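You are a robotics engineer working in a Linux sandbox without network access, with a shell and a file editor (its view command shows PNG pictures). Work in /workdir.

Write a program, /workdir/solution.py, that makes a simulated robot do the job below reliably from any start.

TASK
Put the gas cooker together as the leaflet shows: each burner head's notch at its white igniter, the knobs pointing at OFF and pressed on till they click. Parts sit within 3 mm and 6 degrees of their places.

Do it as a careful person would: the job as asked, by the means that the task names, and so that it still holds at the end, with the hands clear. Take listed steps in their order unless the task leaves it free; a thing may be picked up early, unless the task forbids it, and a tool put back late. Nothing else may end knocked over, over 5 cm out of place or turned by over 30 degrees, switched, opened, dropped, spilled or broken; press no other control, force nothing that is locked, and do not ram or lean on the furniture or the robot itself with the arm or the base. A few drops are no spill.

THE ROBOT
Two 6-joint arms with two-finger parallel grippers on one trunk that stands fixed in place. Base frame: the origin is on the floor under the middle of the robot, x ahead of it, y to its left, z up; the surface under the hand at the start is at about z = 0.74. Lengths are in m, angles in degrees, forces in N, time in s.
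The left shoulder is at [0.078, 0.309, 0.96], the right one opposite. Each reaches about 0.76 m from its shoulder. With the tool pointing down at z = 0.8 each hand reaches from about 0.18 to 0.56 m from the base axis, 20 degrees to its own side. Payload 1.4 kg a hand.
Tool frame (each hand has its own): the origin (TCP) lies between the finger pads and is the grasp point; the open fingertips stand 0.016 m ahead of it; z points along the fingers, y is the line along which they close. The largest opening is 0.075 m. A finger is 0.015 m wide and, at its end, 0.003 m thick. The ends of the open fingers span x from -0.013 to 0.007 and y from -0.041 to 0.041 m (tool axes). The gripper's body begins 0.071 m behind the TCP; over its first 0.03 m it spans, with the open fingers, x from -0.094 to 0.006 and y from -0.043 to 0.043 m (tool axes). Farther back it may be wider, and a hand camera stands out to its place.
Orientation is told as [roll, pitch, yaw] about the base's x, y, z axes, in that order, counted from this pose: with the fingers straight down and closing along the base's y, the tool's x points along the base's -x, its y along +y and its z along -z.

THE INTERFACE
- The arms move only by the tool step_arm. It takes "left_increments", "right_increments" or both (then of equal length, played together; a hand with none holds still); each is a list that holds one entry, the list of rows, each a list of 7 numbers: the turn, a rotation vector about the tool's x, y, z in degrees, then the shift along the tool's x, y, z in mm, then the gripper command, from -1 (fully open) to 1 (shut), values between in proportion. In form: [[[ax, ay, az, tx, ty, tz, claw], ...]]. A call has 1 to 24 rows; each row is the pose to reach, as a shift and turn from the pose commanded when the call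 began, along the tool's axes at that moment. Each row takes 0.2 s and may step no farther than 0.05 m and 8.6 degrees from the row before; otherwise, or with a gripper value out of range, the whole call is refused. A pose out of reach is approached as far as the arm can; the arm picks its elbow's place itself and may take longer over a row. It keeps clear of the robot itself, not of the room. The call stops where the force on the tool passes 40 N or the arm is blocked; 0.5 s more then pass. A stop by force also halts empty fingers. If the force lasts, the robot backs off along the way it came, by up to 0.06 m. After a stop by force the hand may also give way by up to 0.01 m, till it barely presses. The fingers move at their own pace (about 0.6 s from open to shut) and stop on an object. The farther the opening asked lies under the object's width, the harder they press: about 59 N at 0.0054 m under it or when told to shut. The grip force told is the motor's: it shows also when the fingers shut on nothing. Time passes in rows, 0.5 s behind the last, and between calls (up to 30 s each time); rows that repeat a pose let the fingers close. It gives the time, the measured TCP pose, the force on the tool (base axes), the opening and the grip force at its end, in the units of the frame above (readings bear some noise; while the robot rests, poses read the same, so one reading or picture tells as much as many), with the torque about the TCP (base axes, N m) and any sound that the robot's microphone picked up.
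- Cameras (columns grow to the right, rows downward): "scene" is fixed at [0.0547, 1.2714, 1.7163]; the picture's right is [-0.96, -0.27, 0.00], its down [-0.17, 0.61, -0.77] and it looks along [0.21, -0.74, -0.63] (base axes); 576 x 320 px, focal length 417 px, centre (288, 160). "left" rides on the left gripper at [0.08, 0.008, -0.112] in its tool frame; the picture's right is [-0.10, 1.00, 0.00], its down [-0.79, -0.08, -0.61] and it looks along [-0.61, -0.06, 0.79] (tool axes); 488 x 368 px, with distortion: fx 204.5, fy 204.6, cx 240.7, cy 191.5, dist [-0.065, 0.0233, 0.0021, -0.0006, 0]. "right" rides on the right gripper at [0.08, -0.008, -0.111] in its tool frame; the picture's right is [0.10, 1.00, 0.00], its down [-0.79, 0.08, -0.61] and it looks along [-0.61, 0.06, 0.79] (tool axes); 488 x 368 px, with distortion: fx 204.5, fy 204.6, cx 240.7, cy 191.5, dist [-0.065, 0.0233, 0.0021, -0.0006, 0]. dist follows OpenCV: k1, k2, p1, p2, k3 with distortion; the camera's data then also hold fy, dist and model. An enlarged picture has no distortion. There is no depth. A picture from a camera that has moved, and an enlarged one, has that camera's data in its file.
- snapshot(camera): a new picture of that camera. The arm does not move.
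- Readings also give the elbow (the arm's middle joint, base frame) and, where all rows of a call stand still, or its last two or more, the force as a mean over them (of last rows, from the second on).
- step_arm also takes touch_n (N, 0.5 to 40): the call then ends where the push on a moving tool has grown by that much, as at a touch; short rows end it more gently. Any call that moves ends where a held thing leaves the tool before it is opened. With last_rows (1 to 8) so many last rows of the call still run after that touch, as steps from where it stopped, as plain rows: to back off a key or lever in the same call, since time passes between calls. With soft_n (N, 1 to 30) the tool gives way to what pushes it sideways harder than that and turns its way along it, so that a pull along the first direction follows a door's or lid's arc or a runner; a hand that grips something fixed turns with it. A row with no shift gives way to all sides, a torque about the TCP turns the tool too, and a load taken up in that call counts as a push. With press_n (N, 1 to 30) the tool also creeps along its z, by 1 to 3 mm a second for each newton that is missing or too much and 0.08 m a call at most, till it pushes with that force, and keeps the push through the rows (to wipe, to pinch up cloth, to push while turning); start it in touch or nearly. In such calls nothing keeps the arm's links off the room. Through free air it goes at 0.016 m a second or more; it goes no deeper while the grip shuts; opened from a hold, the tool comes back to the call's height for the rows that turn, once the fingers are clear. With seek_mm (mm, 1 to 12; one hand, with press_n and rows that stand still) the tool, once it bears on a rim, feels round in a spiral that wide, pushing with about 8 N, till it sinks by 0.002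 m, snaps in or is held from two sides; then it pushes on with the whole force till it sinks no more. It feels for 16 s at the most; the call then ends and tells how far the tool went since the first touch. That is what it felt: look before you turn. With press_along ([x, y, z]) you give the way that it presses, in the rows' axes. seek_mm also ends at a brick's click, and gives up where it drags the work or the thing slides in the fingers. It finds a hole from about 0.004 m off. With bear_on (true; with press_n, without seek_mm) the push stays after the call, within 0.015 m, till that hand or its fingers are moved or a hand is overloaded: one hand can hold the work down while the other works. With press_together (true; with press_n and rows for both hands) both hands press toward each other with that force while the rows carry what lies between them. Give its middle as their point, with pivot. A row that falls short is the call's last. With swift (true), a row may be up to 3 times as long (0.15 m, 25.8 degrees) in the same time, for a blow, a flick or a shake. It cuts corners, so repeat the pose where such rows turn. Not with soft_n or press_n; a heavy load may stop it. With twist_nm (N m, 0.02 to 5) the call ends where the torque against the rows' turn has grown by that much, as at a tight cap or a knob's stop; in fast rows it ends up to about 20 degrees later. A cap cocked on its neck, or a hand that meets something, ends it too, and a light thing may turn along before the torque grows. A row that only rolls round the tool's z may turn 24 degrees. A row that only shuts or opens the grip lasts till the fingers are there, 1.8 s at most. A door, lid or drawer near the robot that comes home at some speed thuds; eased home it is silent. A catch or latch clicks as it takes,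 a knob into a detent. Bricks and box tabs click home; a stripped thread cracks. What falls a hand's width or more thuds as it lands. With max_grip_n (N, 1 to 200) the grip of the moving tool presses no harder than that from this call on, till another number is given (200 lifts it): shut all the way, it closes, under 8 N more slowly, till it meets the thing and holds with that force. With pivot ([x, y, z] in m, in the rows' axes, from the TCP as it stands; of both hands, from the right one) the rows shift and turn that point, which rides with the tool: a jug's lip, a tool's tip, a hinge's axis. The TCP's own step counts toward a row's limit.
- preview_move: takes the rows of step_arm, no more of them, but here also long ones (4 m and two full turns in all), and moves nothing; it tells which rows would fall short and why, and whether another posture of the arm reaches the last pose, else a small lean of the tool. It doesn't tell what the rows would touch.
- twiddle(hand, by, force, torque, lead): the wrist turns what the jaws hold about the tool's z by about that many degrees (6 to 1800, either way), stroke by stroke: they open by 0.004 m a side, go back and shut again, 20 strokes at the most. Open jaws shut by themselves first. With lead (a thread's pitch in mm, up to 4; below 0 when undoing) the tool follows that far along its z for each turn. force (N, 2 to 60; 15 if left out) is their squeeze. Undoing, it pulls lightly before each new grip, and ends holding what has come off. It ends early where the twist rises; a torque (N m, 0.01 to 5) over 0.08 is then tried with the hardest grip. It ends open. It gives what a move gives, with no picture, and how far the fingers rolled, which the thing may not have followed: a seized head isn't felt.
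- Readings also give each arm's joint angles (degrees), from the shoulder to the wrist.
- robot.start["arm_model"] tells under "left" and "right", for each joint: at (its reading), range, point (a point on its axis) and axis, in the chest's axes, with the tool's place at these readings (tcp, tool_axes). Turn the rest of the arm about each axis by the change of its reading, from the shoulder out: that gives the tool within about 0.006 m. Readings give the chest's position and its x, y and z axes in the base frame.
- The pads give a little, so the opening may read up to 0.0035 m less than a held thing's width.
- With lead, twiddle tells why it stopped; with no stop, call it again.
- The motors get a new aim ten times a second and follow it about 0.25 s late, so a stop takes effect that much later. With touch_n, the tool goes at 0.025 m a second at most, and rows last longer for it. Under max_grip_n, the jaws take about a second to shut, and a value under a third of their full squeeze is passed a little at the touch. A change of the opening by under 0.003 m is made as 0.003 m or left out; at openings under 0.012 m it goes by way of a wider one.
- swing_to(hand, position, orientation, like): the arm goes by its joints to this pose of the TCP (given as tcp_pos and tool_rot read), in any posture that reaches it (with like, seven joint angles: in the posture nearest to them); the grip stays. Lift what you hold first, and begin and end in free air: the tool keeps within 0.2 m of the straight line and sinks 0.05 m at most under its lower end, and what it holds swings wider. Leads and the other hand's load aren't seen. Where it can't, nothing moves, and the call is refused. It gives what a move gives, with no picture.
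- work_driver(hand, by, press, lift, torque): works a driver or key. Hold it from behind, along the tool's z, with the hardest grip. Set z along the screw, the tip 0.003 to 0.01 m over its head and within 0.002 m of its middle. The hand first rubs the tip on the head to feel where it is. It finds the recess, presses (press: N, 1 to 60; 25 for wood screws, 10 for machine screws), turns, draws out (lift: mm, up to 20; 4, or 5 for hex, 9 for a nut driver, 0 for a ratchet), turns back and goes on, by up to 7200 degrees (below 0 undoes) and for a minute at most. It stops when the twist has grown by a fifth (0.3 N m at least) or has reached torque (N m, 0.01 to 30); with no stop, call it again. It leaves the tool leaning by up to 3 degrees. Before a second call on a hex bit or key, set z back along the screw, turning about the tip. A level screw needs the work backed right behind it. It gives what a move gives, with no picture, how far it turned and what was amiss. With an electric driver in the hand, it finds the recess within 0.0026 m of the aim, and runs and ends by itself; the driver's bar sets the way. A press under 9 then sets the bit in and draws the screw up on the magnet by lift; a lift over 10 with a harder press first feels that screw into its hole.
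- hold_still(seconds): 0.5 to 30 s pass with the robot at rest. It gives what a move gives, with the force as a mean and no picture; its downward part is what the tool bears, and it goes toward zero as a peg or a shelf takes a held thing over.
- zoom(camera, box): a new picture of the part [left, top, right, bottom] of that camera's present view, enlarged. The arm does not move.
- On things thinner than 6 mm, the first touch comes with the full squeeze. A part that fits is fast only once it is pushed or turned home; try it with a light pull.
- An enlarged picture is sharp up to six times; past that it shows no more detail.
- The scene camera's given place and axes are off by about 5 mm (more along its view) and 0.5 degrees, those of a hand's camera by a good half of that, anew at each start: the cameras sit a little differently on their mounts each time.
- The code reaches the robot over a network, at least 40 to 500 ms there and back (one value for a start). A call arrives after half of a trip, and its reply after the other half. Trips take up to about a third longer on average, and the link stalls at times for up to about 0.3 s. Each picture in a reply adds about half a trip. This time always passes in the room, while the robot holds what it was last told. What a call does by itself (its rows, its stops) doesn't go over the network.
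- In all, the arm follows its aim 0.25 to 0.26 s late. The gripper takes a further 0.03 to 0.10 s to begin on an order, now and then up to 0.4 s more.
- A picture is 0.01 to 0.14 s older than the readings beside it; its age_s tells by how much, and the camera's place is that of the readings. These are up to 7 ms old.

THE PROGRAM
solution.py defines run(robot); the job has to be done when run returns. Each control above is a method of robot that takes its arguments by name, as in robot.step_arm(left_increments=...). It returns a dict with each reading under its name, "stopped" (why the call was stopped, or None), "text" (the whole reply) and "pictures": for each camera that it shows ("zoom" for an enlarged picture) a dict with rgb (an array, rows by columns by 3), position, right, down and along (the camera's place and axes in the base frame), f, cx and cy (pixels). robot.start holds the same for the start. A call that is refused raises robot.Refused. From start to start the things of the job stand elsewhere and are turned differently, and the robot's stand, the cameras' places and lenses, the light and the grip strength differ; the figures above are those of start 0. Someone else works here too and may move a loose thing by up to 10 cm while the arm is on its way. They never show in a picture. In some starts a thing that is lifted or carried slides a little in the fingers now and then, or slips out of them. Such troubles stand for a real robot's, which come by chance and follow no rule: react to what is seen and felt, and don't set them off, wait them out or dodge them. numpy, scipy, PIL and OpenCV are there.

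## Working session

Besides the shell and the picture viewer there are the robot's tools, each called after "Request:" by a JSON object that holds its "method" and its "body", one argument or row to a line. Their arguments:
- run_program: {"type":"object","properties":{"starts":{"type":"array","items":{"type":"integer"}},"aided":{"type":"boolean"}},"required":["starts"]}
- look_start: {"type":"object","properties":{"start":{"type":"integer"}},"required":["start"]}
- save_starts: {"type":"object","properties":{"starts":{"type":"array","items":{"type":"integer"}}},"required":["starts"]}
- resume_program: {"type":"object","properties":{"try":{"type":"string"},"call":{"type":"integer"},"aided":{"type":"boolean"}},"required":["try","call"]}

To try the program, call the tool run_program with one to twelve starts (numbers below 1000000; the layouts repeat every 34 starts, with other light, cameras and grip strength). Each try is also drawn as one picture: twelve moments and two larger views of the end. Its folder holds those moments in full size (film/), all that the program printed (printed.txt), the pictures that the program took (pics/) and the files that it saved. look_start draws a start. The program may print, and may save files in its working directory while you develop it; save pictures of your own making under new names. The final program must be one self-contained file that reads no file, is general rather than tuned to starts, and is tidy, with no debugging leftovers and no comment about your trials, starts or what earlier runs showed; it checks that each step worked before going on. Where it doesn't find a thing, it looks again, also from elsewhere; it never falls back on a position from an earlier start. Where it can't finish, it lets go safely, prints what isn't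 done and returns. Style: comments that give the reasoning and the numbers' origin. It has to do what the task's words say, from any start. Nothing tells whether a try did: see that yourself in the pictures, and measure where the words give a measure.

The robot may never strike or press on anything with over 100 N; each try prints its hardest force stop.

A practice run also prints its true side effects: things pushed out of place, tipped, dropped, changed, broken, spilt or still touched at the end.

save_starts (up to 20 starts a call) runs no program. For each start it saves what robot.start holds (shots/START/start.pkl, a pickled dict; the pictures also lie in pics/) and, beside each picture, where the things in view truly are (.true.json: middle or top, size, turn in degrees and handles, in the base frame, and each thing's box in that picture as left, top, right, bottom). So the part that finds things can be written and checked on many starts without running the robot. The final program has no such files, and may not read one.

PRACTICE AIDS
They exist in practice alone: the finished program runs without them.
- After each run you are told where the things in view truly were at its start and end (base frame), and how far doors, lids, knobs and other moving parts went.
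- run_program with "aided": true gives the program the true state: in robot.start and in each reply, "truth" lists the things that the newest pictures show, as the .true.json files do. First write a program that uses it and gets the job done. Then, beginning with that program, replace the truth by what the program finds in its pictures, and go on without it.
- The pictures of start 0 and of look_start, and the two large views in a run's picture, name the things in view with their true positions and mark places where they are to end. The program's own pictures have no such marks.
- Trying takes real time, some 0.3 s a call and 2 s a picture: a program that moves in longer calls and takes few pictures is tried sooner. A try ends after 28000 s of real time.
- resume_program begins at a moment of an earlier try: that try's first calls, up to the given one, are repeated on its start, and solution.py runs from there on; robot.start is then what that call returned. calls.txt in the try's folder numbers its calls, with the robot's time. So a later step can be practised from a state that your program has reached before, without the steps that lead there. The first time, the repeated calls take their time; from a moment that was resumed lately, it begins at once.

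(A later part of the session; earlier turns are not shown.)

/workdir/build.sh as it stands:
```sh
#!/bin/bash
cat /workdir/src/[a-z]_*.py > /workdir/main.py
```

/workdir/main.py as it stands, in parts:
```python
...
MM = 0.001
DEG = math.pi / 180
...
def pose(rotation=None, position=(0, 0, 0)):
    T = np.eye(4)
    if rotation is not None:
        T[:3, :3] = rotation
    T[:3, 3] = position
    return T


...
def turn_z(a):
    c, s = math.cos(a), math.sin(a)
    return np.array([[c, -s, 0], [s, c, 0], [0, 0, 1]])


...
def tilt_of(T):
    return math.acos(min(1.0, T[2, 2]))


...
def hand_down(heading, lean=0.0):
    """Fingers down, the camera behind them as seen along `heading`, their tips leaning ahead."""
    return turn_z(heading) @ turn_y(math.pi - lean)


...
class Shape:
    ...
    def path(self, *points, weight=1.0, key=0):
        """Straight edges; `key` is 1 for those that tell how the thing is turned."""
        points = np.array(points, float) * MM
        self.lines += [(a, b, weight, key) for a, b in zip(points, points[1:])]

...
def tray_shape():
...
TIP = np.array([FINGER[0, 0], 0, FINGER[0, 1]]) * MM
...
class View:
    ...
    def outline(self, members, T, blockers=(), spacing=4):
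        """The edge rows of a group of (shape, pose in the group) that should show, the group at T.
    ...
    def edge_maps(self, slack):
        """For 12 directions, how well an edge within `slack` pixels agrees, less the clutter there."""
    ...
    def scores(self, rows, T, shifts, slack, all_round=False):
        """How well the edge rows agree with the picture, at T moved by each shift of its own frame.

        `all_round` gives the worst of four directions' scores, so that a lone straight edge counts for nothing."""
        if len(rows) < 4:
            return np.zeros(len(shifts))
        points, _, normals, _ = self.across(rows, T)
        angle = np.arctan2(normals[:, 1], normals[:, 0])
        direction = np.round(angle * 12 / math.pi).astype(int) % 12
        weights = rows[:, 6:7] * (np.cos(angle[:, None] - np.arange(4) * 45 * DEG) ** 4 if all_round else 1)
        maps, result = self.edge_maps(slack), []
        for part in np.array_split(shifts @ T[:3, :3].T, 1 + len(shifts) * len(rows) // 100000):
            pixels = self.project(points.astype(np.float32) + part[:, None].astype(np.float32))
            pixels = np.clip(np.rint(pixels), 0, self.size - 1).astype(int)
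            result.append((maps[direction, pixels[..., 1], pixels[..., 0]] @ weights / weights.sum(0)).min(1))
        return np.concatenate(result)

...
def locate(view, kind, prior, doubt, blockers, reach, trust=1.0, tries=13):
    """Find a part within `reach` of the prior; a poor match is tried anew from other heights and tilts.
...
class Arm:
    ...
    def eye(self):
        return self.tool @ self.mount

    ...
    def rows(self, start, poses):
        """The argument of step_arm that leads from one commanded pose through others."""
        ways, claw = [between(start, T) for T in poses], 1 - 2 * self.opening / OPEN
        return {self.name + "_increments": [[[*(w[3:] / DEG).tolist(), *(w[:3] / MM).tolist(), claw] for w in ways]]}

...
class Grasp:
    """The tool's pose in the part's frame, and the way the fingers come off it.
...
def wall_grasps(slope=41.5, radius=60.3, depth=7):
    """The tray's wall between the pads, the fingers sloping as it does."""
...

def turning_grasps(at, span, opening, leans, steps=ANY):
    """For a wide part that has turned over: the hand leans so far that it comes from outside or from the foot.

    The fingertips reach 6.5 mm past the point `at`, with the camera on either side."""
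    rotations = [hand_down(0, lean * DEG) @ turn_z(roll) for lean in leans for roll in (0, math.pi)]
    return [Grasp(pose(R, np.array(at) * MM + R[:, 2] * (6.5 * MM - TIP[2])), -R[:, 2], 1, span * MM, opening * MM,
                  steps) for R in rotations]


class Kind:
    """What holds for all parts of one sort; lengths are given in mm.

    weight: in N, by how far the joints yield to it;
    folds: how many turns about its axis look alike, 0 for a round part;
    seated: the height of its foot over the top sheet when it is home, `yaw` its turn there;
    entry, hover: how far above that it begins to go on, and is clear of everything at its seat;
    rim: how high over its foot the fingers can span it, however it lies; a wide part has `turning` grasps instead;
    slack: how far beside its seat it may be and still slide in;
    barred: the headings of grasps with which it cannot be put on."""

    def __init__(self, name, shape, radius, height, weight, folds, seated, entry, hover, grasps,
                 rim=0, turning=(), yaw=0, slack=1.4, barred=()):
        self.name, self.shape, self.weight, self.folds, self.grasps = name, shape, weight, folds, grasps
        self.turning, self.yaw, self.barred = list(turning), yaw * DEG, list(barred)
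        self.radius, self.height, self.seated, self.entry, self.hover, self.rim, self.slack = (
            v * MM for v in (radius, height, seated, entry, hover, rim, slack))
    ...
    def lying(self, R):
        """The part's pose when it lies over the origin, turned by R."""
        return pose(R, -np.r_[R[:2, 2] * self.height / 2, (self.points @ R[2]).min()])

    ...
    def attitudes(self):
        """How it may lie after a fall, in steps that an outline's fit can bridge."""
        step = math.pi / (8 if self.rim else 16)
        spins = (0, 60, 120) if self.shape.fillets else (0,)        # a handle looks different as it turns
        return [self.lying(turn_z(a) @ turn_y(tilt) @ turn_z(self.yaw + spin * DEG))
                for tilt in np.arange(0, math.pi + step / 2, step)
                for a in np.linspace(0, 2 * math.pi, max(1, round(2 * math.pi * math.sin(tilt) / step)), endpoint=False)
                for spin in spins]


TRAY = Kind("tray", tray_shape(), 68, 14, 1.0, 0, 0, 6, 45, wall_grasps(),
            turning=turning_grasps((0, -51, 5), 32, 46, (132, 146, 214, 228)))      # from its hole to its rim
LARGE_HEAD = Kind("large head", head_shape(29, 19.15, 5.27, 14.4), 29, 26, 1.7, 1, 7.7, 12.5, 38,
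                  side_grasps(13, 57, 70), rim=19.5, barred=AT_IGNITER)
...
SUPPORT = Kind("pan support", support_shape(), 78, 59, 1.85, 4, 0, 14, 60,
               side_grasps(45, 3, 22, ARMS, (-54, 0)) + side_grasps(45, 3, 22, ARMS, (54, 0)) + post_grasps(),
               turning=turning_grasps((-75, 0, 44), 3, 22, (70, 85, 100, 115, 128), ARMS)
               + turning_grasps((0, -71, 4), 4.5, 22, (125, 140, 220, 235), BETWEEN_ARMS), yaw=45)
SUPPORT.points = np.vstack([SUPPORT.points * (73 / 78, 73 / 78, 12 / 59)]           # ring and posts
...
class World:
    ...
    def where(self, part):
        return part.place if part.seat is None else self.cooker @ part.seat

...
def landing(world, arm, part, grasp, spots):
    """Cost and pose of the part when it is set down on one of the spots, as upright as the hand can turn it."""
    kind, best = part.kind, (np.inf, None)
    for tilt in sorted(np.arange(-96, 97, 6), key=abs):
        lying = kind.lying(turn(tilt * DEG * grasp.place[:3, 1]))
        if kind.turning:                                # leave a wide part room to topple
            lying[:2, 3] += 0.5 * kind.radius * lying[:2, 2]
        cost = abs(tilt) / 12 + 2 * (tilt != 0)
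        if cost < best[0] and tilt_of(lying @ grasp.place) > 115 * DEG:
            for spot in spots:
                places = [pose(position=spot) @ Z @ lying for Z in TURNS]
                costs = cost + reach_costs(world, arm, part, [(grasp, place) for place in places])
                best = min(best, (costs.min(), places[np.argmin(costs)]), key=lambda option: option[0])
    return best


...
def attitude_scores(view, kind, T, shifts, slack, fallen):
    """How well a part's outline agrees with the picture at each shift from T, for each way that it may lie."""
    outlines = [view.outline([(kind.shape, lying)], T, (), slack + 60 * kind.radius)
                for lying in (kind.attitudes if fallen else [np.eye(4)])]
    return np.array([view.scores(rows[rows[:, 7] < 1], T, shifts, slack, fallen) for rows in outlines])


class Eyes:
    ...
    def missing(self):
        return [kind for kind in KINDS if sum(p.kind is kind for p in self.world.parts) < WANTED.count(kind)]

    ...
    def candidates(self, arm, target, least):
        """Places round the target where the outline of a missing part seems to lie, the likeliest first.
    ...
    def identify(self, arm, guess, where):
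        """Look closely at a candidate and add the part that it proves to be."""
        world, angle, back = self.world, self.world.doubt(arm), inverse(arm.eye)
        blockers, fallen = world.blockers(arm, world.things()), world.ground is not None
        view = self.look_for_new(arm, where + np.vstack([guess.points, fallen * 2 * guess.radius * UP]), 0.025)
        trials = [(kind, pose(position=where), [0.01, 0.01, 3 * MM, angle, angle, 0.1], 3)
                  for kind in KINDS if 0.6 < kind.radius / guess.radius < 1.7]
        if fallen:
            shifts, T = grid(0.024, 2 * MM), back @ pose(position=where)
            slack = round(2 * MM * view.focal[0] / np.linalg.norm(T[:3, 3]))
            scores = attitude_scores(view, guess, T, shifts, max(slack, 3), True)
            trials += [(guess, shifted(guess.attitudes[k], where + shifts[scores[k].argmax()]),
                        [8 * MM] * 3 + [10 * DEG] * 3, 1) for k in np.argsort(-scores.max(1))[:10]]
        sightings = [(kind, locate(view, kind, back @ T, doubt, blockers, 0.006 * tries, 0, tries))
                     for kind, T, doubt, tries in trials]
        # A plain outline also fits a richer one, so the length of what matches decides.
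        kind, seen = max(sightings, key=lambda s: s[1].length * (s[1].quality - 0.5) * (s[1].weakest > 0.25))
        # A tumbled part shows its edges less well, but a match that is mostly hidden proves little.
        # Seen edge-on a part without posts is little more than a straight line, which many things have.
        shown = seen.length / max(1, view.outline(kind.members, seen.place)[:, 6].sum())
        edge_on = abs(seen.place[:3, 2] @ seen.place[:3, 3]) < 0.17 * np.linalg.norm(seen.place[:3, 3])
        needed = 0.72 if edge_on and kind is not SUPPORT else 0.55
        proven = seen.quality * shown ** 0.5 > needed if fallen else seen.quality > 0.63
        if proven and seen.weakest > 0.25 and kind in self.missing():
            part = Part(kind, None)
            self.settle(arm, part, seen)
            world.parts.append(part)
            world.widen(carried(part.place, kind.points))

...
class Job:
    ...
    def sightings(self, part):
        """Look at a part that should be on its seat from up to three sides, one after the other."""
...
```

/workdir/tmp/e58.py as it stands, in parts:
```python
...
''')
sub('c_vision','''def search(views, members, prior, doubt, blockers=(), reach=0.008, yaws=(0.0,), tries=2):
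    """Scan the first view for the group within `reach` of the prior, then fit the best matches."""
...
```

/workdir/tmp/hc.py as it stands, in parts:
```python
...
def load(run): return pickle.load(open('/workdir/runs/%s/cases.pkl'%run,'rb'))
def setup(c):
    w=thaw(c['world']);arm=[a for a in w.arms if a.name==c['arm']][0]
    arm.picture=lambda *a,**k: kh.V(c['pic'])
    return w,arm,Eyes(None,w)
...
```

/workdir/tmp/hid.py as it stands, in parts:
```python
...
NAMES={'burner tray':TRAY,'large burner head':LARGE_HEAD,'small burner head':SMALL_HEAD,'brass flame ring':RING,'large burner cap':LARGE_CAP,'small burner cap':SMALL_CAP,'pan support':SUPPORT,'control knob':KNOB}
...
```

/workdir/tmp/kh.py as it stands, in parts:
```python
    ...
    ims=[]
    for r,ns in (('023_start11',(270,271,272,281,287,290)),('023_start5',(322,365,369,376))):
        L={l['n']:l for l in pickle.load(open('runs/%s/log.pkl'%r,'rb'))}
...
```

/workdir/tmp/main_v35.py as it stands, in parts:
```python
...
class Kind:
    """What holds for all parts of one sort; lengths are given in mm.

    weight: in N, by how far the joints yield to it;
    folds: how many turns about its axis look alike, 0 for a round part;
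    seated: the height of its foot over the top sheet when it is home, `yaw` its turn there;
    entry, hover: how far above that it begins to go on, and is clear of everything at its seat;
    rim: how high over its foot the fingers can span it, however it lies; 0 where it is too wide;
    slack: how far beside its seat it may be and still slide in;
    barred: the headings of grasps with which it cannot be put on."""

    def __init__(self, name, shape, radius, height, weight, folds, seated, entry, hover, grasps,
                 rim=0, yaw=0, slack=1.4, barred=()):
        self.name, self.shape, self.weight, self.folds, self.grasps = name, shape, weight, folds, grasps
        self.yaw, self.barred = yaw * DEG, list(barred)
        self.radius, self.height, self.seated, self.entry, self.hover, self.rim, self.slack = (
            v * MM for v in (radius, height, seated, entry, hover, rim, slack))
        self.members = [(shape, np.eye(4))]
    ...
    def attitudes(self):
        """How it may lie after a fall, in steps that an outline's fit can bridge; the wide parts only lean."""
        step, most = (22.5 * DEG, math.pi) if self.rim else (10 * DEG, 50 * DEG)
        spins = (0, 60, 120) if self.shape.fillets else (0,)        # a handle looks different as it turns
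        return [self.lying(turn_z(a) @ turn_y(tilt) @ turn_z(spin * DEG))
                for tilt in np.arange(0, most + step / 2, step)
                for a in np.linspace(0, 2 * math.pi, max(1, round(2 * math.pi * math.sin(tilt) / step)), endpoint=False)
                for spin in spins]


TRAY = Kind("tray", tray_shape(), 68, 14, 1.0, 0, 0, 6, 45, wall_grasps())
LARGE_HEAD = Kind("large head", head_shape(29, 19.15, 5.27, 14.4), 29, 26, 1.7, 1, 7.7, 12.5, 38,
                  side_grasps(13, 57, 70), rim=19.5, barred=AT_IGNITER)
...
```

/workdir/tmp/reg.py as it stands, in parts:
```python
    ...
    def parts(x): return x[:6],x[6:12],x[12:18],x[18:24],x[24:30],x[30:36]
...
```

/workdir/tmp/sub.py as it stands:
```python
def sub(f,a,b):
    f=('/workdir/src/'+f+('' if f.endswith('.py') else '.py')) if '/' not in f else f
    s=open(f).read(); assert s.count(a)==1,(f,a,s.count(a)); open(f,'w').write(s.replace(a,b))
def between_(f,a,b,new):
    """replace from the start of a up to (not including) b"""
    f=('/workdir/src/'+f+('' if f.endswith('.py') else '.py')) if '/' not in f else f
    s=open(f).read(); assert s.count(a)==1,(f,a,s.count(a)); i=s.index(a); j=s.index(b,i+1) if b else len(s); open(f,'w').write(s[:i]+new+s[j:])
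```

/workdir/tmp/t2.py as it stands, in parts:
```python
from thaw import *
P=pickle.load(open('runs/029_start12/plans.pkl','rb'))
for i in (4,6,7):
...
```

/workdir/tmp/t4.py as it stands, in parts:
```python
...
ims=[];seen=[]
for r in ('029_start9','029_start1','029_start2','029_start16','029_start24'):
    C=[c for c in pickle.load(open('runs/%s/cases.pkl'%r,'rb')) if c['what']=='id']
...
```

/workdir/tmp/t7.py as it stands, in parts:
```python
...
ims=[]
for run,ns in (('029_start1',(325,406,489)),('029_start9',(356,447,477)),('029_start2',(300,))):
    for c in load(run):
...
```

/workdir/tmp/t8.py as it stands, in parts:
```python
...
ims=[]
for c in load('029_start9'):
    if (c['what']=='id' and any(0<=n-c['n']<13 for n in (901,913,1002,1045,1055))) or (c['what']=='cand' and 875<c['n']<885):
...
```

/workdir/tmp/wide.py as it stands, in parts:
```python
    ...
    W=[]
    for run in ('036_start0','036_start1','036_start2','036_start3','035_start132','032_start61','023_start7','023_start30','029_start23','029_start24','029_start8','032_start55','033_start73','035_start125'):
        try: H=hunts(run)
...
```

View /workdir/tmp/m.png

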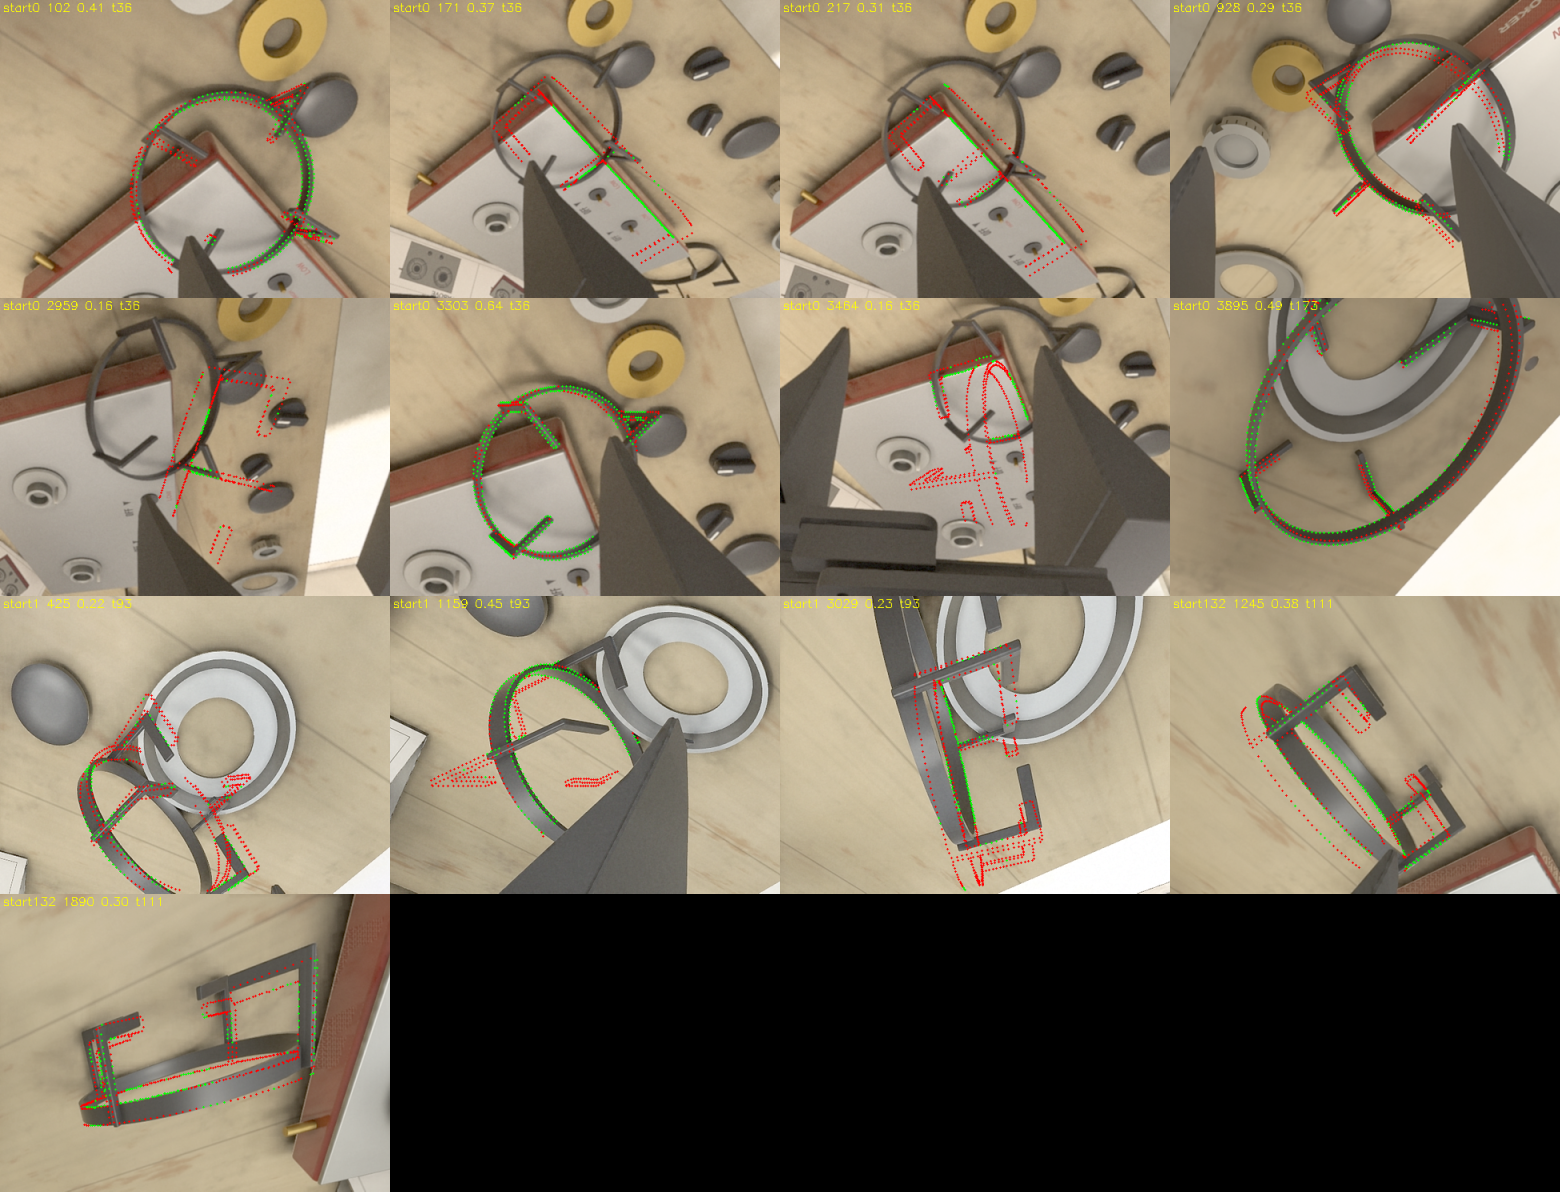

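```bash
cd /workdir; export PYTHONPATH=$PYTHONPATH:tmp; cat > tmp/e61.py <<'E'
from sub import *
sub('e_kinds','''        return pose(R, -np.r_[R[:2, 2] * self.height / 2, (self.points @ R[2]).min()])''',
'''        points = self.points @ R.T
        return pose(R, -np.r_[points[:, :2].mean(0), points[:, 2].min()])''')
sub('g_plan','0.5 * kind.radius * lying[:2, 2]','0.3 * kind.radius * lying[:2, 2]')
sub('c_vision','''        maps, result = self.edge_maps(slack), []
''','''        weights = weights / np.maximum(weights.sum(0), 0.2 * rows[:, 6].sum())
        maps, result = self.edge_maps(slack), []
''')
sub('c_vision',''' @ weights / weights.sum(0)).min(1))''',''' @ weights).min(1))''')
sub('h_eyes','''        # A plain outline also fits a richer one, so the length of what matches decides.
''','''        if fallen:                                      # a near miss may have caught on the wrong ones of its edges
            for _ in range(2):
                kind, seen = max(sightings, key=lambda s: s[1].length * (s[1].quality - 0.2) * s[1].weakest)
                if 0.25 < seen.quality < 0.6:
                    sightings.append((kind, locate(view, kind, seen.place, [6 * MM] * 3 + [4 * DEG] * 3, blockers,
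                                                   0.008, 0)))
        # A plain outline also fits a richer one, so the length of what matches decides.
''')
E
python tmp/e61.py && ./build.sh; cat > tmp/widec.py <<'E'
from wide import *
part=int(sys.argv[1]);i=0
for r,c,k,mid,t in W:
    if c['what']!='cand' or (t<10 and r[:3]=='036'): continue
    i+=1
    if i%2!=part: continue
    w,arm,e=setup(c);t0=time.time();res=e.candidates(arm,*c['args'])
    hit=[(j,x) for j,x in enumerate(res) if np.linalg.norm((x[2]-mid)[:2])<.05]
    false=[x[0] for x in res if np.linalg.norm((x[2]-mid)[:2])>.1]
    print(r[4:],c['n'],k.name[:4],'t',t,'d%.0f'%(np.linalg.norm((mid-c['args'][0])[:2])/MM),' '.join('#%d %.2f@%.2f'%(j,x[0],x[2][2]) for j,x in hit[:3]) or 'NONE','| n',len(res),'false %.2f'%max(false,default=0),flush=True)
E
(python tmp/widec.py 0 > tmp/wc0.txt 2>&1; python tmp/widec.py 1 > tmp/wc1.txt 2>&1) & timeout 560 python tmp/wide.py; sleep 200; cat tmp/wc0.txt tmp/wc1.txt
```

```text
036_start0 171 pan support t 36 off [-11. -15.] 0.83 0.23/0.33/t12/w0.12 - 5s
036_start0 217 pan support t 36 off [ -7. -12.] 0.81 0.22/0.13/t20/w0.18 - 5s
036_start0 928 pan support t 36 off [ -7. -35.] 0.74 0.21/0.19/t43/w0.15 - 5s
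036_start0 2959 pan support t 36 off [-0. 13.] 0.81 0.14/0.00/t0/w0.08 - 5s
036_start0 3303 pan support t 36 off [-12.  -4.] 0.74 0.64/0.60/t36/w0.56 - 5s
036_start0 3464 pan support t 36 off [ 39. -17.] 0.83 0.12/0.00/t0/w0.08 - 5s
036_start1 425 pan support t 93 off [-33.   1.] 0.74 0.17/0.25/t155/w0.10 - 5s
036_start1 1159 pan support t 93 off [38. -7.] 0.74 0.74/0.66/t92/w0.63 - 4s
036_start1 3029 pan support t 93 off [25. 23.] 0.74 0.15/0.13/t124/w0.09 - 5s
036_start1 4326 pan support t 93 off [-21.  23.] 0.74 0.24/0.40/t126/w0.11 - 5s
035_start132 1245 pan support t 111 off [17. -6.] 0.74 0.18/0.09/t22/w0.10 - 6s
035_start132 1890 pan support t 111 off [35.  3.] 0.74 0.18/0.12/t37/w0.06 - 6s
35 of 47 cands 53
start0 571 pan  t 36 d127 NONE | n 0 false 0.00
start0 2797 pan  t 36 d116 #0 0.19@0.74 #1 0.12@0.81 #2 0.11@0.83 | n 6 false 0.10
start0 3871 pan  t 173 d161 #0 0.23@0.74 | n 1 false 0.00
start1 114 pan  t 93 d119 #0 0.13@0.74 | n 1 false 0.00
start1 1158 pan  t 93 d183 #0 0.19@0.74 | n 1 false 0.00
start1 3395 pan  t 93 d177 NONE | n 5 false 0.18
start2 78 tray t 179 d83 #0 0.39@0.74 | n 1 false 0.00
start2 150 tray t 179 d4 #0 0.48@0.74 | n 1 false 0.00
start2 1848 tray t 180 d37 #0 0.49@0.74 | n 1 false 0.00
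start2 1966 tray t 179 d73 #0 0.43@0.74 | n 1 false 0.00
start2 3629 tray t 179 d8 #0 0.50@0.74 | n 1 false 0.00
start2 5303 tray t 179 d40 #0 0.51@0.74 | n 1 false 0.00
start2 5401 tray t 151 d4 #0 0.36@0.74 | n 1 false 0.00
start2 5474 tray t 179 d19 #0 0.44@0.74 | n 1 false 0.00
start2 5546 tray t 179 d8 #0 0.45@0.74 | n 1 false 0.00
start2 7322 tray t 179 d130 #0 0.20@0.74 | n 3 false 0.08
start132 386 pan  t 111 d93 NONE | n 0 false 0.00cat: tmp/wc1.txt: No such file or directory
```

```bash
cd /workdir; sleep 120; cat tmp/wc1.txt | grep -v tray; pkill -f widec; export PYTHONPATH=$PYTHONPATH:tmp; cat > tmp/e62.py <<'E'
from sub import *
sub('h_eyes','''    outlines = [view.outline([(kind.shape, lying)], T, (), slack + 60 * kind.radius)
                for lying in (kind.attitudes if fallen else [np.eye(4)])]
    return np.array([view.scores(rows[rows[:, 7] < 1], T, shifts, slack, fallen) for rows in outlines])
''','''    scores = []
    for lying in kind.attitudes if fallen else [np.eye(4)]:
        rows = view.outline([(kind.shape, lying)], T, (), slack + 60 * kind.radius)
        on_posts = kind is SUPPORT and 85 * DEG < tilt_of(lying) < 130 * DEG    # only then is its turn known
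        scores.append(view.scores(rows[(rows[:, 7] < 1) | on_posts], T, shifts, slack, fallen))
    return np.array(scores)
''')
sub('h_eyes','''        shown = seen.length / max(1, view.outline(kind.members, seen.place)[:, 6].sum())
''','''        shown = min(1, seen.length / np.clip(view.outline(kind.members, seen.place)[:, 6].sum(), 1, 400))
''')
E
python tmp/e62.py && ./build.sh; sed -i "s/or (t<10 and r\[:3\]=='036'): continue/or (k is TRAY and r[:3]=='036') or (t<10 and r[:3]=='036'): continue/; s/if i%2!=part: continue/if part<2 and i%2!=part: continue/" tmp/widec.py; (python tmp/widec.py 2 > tmp/wc0.txt 2>&1 &) ; timeout 400 python tmp/wide.py; sleep 100; cat tmp/wc0.txt
```

```text
036_start0 171 pan support t 36 off [-11. -15.] 0.83 0.23/0.33/t12/w0.12 - 8s
036_start0 217 pan support t 36 off [ -7. -12.] 0.81 0.22/0.13/t20/w0.18 - 9s
036_start0 928 pan support t 36 off [ -7. -35.] 0.74 0.25/0.23/t112/w0.19 - 8s
036_start0 2959 pan support t 36 off [-0. 13.] 0.81 0.33/0.15/t98/w0.20 - 14s
036_start0 3464 pan support t 36 off [ 39. -17.] 0.83 0.18/0.36/t102/w0.09 - 9s
036_start1 425 pan support t 93 off [-33.   1.] 0.74 0.18/0.14/t105/w0.14 - 8s
036_start1 4326 pan support t 93 off [-21.  23.] 0.74 0.22/0.34/t97/w0.07 - 9s
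40 of 47 cands 53
Still running in the background as job /tmp/bash_jobs.1000/85c377cd28b3 (pid 15719).cat: tmp/wc1.txt: No such file or directory
```

```bash
cd /workdir; sleep 60; cat tmp/wc0.txt; grep -v "^     [0-9]\|lag \[\|> None\|^cwd\|^SURVEY" runs/036_start2/out.txt | awk '/^  tile/{n++; last=$0; next} {if(n){sub(/.*TRUE/,"TRUE",last); print "   (" n " tiles) " last; n=0}; print}' | sed 's/id \(pan support\|tray\) .* -> /id -> /' | cut -c1-150 | tail -n +63 | head -40; python - <<'E'
import re
L=open('/workdir/runs/036_start2/calls.txt').read().split('\n');print(len(L),L[60:64])
E
```

```text
start0 78 pan  t 36 d131 #0 0.19@0.74 #1 0.15@0.81 | n 2 false 0.00
start0 571 pan  t 36 d127 NONE | n 3 false 0.18
start0 812 pan  t 36 d86 #0 0.17@0.74 #1 0.17@0.81 #2 0.13@0.83 | n 3 false 0.00
start0 2797 pan  t 36 d116 #1 0.19@0.74 #2 0.14@0.83 #3 0.13@0.81 | n 12 false 0.20
start0 3761 pan  t 36 d136 #0 0.16@0.74 #1 0.16@0.81 #2 0.11@0.83 | n 8 false 0.10
start0 3871 pan  t 173 d161 #0 0.23@0.74 | n 2 false 0.13
start0 4247 pan  t 179 d73 #0 0.50@0.74 | n 2 false 0.14
start1 114 pan  t 93 d119 #1 0.18@0.74 | n 4 false 0.19
start1 332 pan  t 93 d33 #0 0.28@0.74 | n 4 false 0.16
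start1 1158 pan  t 93 d183 #0 0.19@0.74 | n 1 false 0.00
start1 2913 pan  t 93 d155 #0 0.21@0.74 | n 7 false 0.17
start1 3395 pan  t 93 d177 #1 0.20@0.74 | n 12 false 0.25
start1 3877 pan  t 93 d169 #0 0.14@0.74 | n 8 false 0.13
start132 386 pan  t 111 d93 #0 0.16@0.74 | n 1 false 0.00
start132 875 pan  t 111 d152 NONE | n 1 false 0.00
start132 1244 pan  t 111 d71 #0 0.23@0.74 | n 2 false 0.00
start132 1778 pan  t 111 d127 #0 0.16@0.74 | n 1 false 0.00
    !! 2754.7 stopped in row 13 (right hand): the held thing left the tool; the commanded pose is now the measured one ["right joints allow a turn abo
Trying anew, as a move ended early: stopped in row 13 (right hand): the held thing left the tool; the commanded pose is now the measured one
   release tray [0.448, -0.23, 0.855] tilt 126 lean 39
   (1 tiles) TRUE ['tray [0.406, -0.009, 0.779] t151', 'tray [0.509, -0.257, 0.747] t180']
    id -> tray [0.513, -0.26, 0.746] tilt 179
tray left cost 9.8 lean 37 span 32 swing 0 from [0.409, -0.016, 0.786] tilt 151 ASIDE t=2759
   at [-0.8 1.0 1.2|0.0 -0.5 0.1]
   release tray [0.425, -0.031, 0.805] tilt 151 lean 42
Trying anew, as the fingers missed the tray
   (1 tiles) TRUE []
    id -> tray [0.427, -0.047, 0.744] tilt 179
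tray right cost 9.9 lean 48 span 32 swing 0 from [0.513, -0.26, 0.753] tilt 179 ASIDE t=2824
   at [-1.5 0.1 -0.8|-0.0 -0.1 -0.0]
   release tray [0.531, -0.256, 0.762] tilt 177 lean 51
Trying anew, as the fingers missed the tray
   (1 tiles) TRUE []
    id -> tray [0.584, -0.243, 0.754] tilt 173
tray right cost 10.0 lean 49 span 32 swing 0 from [0.427, -0.047, 0.751] tilt 179 ASIDE t=2874
   at [-1.6 0.7 -0.6|-0.2 -0.4 -0.2]
   release tray [0.439, -0.033, 0.768] tilt 176 lean 53
Trying anew, as the fingers missed the tray
   (14 tiles) TRUE ['tray [0.423, -0.037, 0.747] t180', 'tray [0.581, -0.241, 0.754] t174']
    id -> tray [0.433, -0.038, 0.751] tilt 179
tray right cost 9.7 lean 54 span 32 swing 0 from [0.584, -0.244, 0.761] tilt 173 ASIDE t=3643
   at [-1.4 0.5 -0.5|0.0 -0.2 0.1]
   release tray [0.593, -0.241, 0.773] tilt 172 lean 56
Trying anew, as the fingers missed the tray
   (1 tiles) TRUE ['tray [0.423, -0.037, 0.747] t180', 'tray [0.614, -0.269, 0.747] t180']
    id -> tray [0.619, -0.27, 0.748] tilt 179
tray right cost 9.8 lean 48 span 32 swing 0 from [0.433, -0.038, 0.758] tilt 179 ASIDE t=3716
   at [-0.2 0.7 -0.0|-0.1 0.0 -0.4]
   held [-0.2 0.7 -0.0|0.2 0.1 0.3] width 9.6
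    !! 3773.8 stopped in row 4 (right hand): the held thing left the tool; the commanded pose is now the measured one ["right joints allow a turn abou
Trying anew, as a move ended early: stopped in row 4 (right hand): the held thing left the tool; the commanded pose is now the measured one
   release tray [0.433, -0.105, 0.805] tilt 71 lean 61
real 5876s
692 ['61 82.9 s zoom', '62 84.5 s step_arm', '63 86.0 s step_arm', '64 86.1 s zoom']
```

```bash
cd /workdir; export PYTHONPATH=$PYTHONPATH:tmp; cat > tmp/e63.py <<'E'
from sub import *
sub('e_kinds','''TRAY = Kind("tray", tray_shape(), 68, 14, 1.0, 0, 0, 6, 45, wall_grasps(),
            turning=turning_grasps((0, -51, 5), 32, 46, (132, 146, 214, 228)))      # from its hole to its rim
''','''TRAY = Kind("tray", tray_shape(), 68, 14, 1.0, 0, 0, 6, 45, wall_grasps())
''')
between_('e_kinds','def turning_grasps(','class Kind:','''def turning_grasps(at, span, leans, steps):
    """For a pan support that has turned over: the hand leans so far that it comes from outside or from the foot.

    The fingertips reach 6.5 mm past the point `at`, with the camera on either side."""
    rotations = [hand_down(0, lean * DEG) @ turn_z(roll) for lean in leans for roll in (0, math.pi)]
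    return [Grasp(pose(R, np.array(at) * MM + R[:, 2] * (6.5 * MM - TIP[2])), -R[:, 2], 1, span * MM, 22 * MM, steps)
            for R in rotations]


''')
sub('e_kinds','''turning_grasps((-75, 0, 44), 3, 22, (70''','''turning_grasps((-75, 0, 44), 3, (70''')
sub('e_kinds','''turning_grasps((0, -71, 4), 4.5, 22, (125''','''turning_grasps((0, -71, 4), 3.5, (125''')
sub('e_kinds','''    rim: how high over its foot the fingers can span it, however it lies; a wide part has `turning` grasps instead;
''','''    rim: how high over its foot the fingers can span it, however it lies; 0 where it is too wide;
    turning: the grasps for a wide part that has turned over;
''')
sub('e_kinds','''in steps that an outline's fit can bridge."""
        step = math.pi / (8 if self.rim else 16)
''','''in steps that an outline's fit can bridge; the flat trays only lean."""
        step, most = math.pi / (8 if self.rim else 16), math.pi if self.rim or self.turning else 56 * DEG
''')
sub('e_kinds','np.arange(0, math.pi + step / 2, step)','np.arange(0, most + step / 2, step)')
sub('g_plan','''leave a wide part room to topple''','''leave it room to topple''')
E
python tmp/e63.py && ./build.sh; mkdir -p tmp/old; cp tmp/main_v35.py tmp/old/main.py; cat > tmp/small.py <<'E'
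import sys
if sys.argv[1]=='old':
    sys.path.insert(0,'/workdir/tmp/old');import main
from hc import *
from hid import NAMES
for run in ('029_start1','029_start2','029_start9','029_start16','029_start23','029_start24','029_start12','023_start11','023_start5','035_start130','035_start127','036_start130'):
    C=load(run);last=None;k=0
    for c in C:
        if c['what']!='cand': continue
        w,arm,e=setup(c);kinds=[x for x in e.missing() if x.rim]
        known=[w.where(p)[:3,3] for p in w.parts if p.held is None]
        T=[(NAMES[t['name']],np.array(t['centre']),t.get('tilt')) for t in c['truth'] or [] if NAMES.get(t['name']) in kinds and all(np.linalg.norm(np.array(t['centre'][:2])-p[:2])>.024 for p in known)]
        if run=='035_start130' and c['n']>200 and kinds: T=[(LARGE_HEAD,np.array([.367,.074,.769]),90)]
        if run=='035_start127' and c['n']>180 and kinds: T=[(LARGE_HEAD,np.array([.464,-.292,.769]),90)]
        T=[t for t in T if np.linalg.norm((t[1]-c['args'][0])[:2])<.13]
        if not T or (k:=k+1)>(9 if run[:3]=='029' else 2): continue
        kind,mid,tilt=T[0];res=e.candidates(arm,*c['args'])
        hit=[(j,x) for j,x in enumerate(res) if np.linalg.norm((x[2]-mid)[:2])<.035 and x[1] is kind]
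        o='NONE'
        for j,x in hit[:2]:
            ids=[d for d in C if d['what']=='id' and d['n']>c['n'] and np.linalg.norm((d['args'][1]-x[2])[:2])<.03 and (d['world']['arms'][0]['q']==c['world']['arms'][0]['q']).all() and (d['world']['arms'][1]['q']==c['world']['arms'][1]['q']).all()]
            o='#%d %.2f'%(j,x[0])
            if ids:
                w2,a2,e2=setup(ids[0]);m=len(w2.parts);e2.identify(a2,kind,x[2]);o+=' ->'+('t%.0f'%(tilt_of(w2.parts[-1].place)/DEG) if len(w2.parts)>m else 'no')
                if len(w2.parts)>m: break
        print('%s %d %s t%s %s n%d'%(run[2:].replace('_start',':'),c['n'],kind.name.replace(' ','_'),tilt,o.replace(' ','_'),len(res)),flush=True)
E
python tmp/small.py old > tmp/s_old.txt 2>&1 & python tmp/small.py new > tmp/s_new.txt 2>&1; wait; paste tmp/s_old.txt <(cut -d' ' -f5- tmp/s_new.txt) | column -t
```

```text
bash: column: command not found
```

```bash
cd /workdir; ls; wc -l main.py; paste tmp/s_old.txt <(cut -d' ' -f5- tmp/s_new.txt) | head -80
```

```text
__pycache__
build.sh
c.sh
dev.py
dev_solution.py
geo.py
harness.py
kin.py
main.py
mont.py
o.sh
pics
runs
shots
solution.py
src
start0
sum.sh
tmp
vis.py
2170 main.py
9:1 251 large_cap t0 #0_0.41_->t0 n3	#0_0.41_->t0 n1
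9:1 279 large_cap t90 #0_0.30_->t90 n3	#0_0.31_->t90 n1
9:1 307 large_cap t178 #0_0.40_->t178 n3	#0_0.40_->t178 n1
9:1 335 large_cap t90 #0_0.31_->t90 n3	#0_0.32_->t90 n1
9:1 363 large_cap t0 #0_0.46_->t0 n2	#0_0.46_->t0 n1
9:1 391 large_cap t178 #0_0.42_->t179 n1	#0_0.42_->t179 n1
9:1 419 large_cap t90 #0_0.36_->t90 n5	#0_0.32_->t90 n1
9:1 447 large_cap t0 #0_0.47_->t0 n2	#0_0.47_->t0 n1
9:1 475 large_cap t178 #0_0.44_->t178 n3	#0_0.44_->t178 n1
9:2 259 large_cap t0 #0_0.46_->t0 n5	#0_0.46_->t0 n1
9:2 287 large_cap t178 #0_0.51_->t178 n1	#0_0.51_->t178 n1
9:2 315 large_cap t0 #0_0.47_->t0 n4	#0_0.46_->t0 n1
9:9 216 large_head t0 #0_0.56_->t0 n1	#0_0.56_->t0 n2
9:9 315 large_cap t33 #0_0.28_->t33 n5	#0_0.27_->t33 n2
9:9 343 large_cap t178 #0_0.45_->t178 n3	#0_0.45_->t178 n1
9:9 377 large_cap t90 #0_0.40_->t90 n4	#0_0.45_->t90 n1
9:9 405 large_cap t0 #0_0.47_->t0 n3	#0_0.45_->t0 n1
9:9 433 large_cap t178 #0_0.46_->t178 n2	#0_0.46_->t178 n1
9:9 459 large_cap t178 #0_0.36_->t178 n3	#0_0.34_->t178 n1
9:9 487 large_cap t90 #0_0.45_->t90 n3	#0_0.41_->t90 n1
9:9 515 large_cap t0 #0_0.46_->t0 n4	#0_0.46_->t0 n1
9:16 223 flame_ring t0 #0_0.52_->t0 n4	#0_0.52_->t0 n2
9:16 269 large_cap t0 #0_0.40_->t0 n3	#0_0.40_->t0 n1
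9:16 297 large_cap t90 #0_0.33_->no n5	NONE n0
9:23 257 small_cap t0 #0_0.44_->t0 n2	#0_0.44_->t0 n1
9:23 344 knob t0 #0_0.33_->t0 n10	#0_0.36_->t0 n6
9:24 148 large_head t0 #0_0.56_->t0 n3	#0_0.56_->t0 n2
9:24 181 large_head t0 #0_0.48_->t0 n2	#0_0.48_->t0 n2
9:24 241 small_head t160 #0_0.31_->t159 n16	#0_0.31_->t159 n17
9:12 159 flame_ring t0 #0_0.46_->t0 n2	#0_0.45_->t0 n1
3:11 385 knob t0 #0_0.46_->t0 n11	#0_0.46_->t0 n10
3:11 639 knob t0 #8_0.15 n11	#5_0.16 n6
3:5 404 knob t0 #6_0.26 n73	#4_0.26 n53
5:130 202 large_head t90 #1_0.18_->no n2	#1_0.17_->t90 n2
5:130 261 large_head t90 #0_0.21_->no n3	#0_0.21_->t89 n2
5:127 183 large_head t90 #0_0.23_->no n1	#0_0.21_->t90 n1
5:127 215 large_head t90 #0_0.21_->no n1	#0_0.21_->t90 n1
```

```bash
cd /workdir; cat dev_solution.py; cat tmp/small.py; wc -l src/*.py
```

```text
import sys; sys.path.insert(0,'/workdir')
import os,harness
from harness import SUPPORT,TRAY
DROPS={}
FLIPS={0:[(SUPPORT,108),(SUPPORT,124)],1:[(SUPPORT,124),(SUPPORT,108)],2:[(TRAY,108),(TRAY,108)],3:[(TRAY,108),(SUPPORT,124)]}
def body(robot):
    n=int(os.getcwd().split('start')[-1]) if 'start' in os.getcwd() else None
    print('cwd',os.getcwd(),'start',n)
    if n in DROPS: harness.DROP['p']=DROPS[n]
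    if n in FLIPS: return harness.flips(robot,FLIPS[n])
    harness.main.run(robot)
run=harness.logged(body)
import sys
if sys.argv[1]=='old':
    sys.path.insert(0,'/workdir/tmp/old');import main
from hc import *
from hid import NAMES
for run in ('029_start1','029_start2','029_start9','029_start16','029_start23','029_start24','029_start12','023_start11','023_start5','035_start130','035_start127','036_start130'):
    C=load(run);last=None;k=0
    for c in C:
        if c['what']!='cand': continue
        w,arm,e=setup(c);kinds=[x for x in e.missing() if x.rim]
        known=[w.where(p)[:3,3] for p in w.parts if p.held is None]
        T=[(NAMES[t['name']],np.array(t['centre']),t.get('tilt')) for t in c['truth'] or [] if NAMES.get(t['name']) in kinds and all(np.linalg.norm(np.array(t['centre'][:2])-p[:2])>.024 for p in known)]
        if run=='035_start130' and c['n']>200 and kinds: T=[(LARGE_HEAD,np.array([.367,.074,.769]),90)]
        if run=='035_start127' and c['n']>180 and kinds: T=[(LARGE_HEAD,np.array([.464,-.292,.769]),90)]
        T=[t for t in T if np.linalg.norm((t[1]-c['args'][0])[:2])<.13]
        if not T or (k:=k+1)>(9 if run[:3]=='029' else 2): continue
        kind,mid,tilt=T[0];res=e.candidates(arm,*c['args'])
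        hit=[(j,x) for j,x in enumerate(res) if np.linalg.norm((x[2]-mid)[:2])<.035 and x[1] is kind]
        o='NONE'
        for j,x in hit[:2]:
            ids=[d for d in C if d['what']=='id' and d['n']>c['n'] and np.linalg.norm((d['args'][1]-x[2])[:2])<.03 and (d['world']['arms'][0]['q']==c['world']['arms'][0]['q']).all() and (d['world']['arms'][1]['q']==c['world']['arms'][1]['q']).all()]
            o='#%d %.2f'%(j,x[0])
            if ids:
                w2,a2,e2=setup(ids[0]);m=len(w2.parts);e2.identify(a2,kind,x[2]);o+=' ->'+('t%.0f'%(tilt_of(w2.parts[-1].place)/DEG) if len(w2.parts)>m else 'no')
                if len(w2.parts)>m: break
        print('%s %d %s t%s %s n%d'%(run[2:].replace('_start',':'),c['n'],kind.name.replace(' ','_'),tilt,o.replace(' ','_'),len(res)),flush=True)
   123 src/a_base.py
   289 src/b_shapes.py
   249 src/c_vision.py
   262 src/d_arm.py
   166 src/e_kinds.py
   198 src/f_world.py
   235 src/g_plan.py
   283 src/h_eyes.py
   365 src/i_job.py
  2170 total
```

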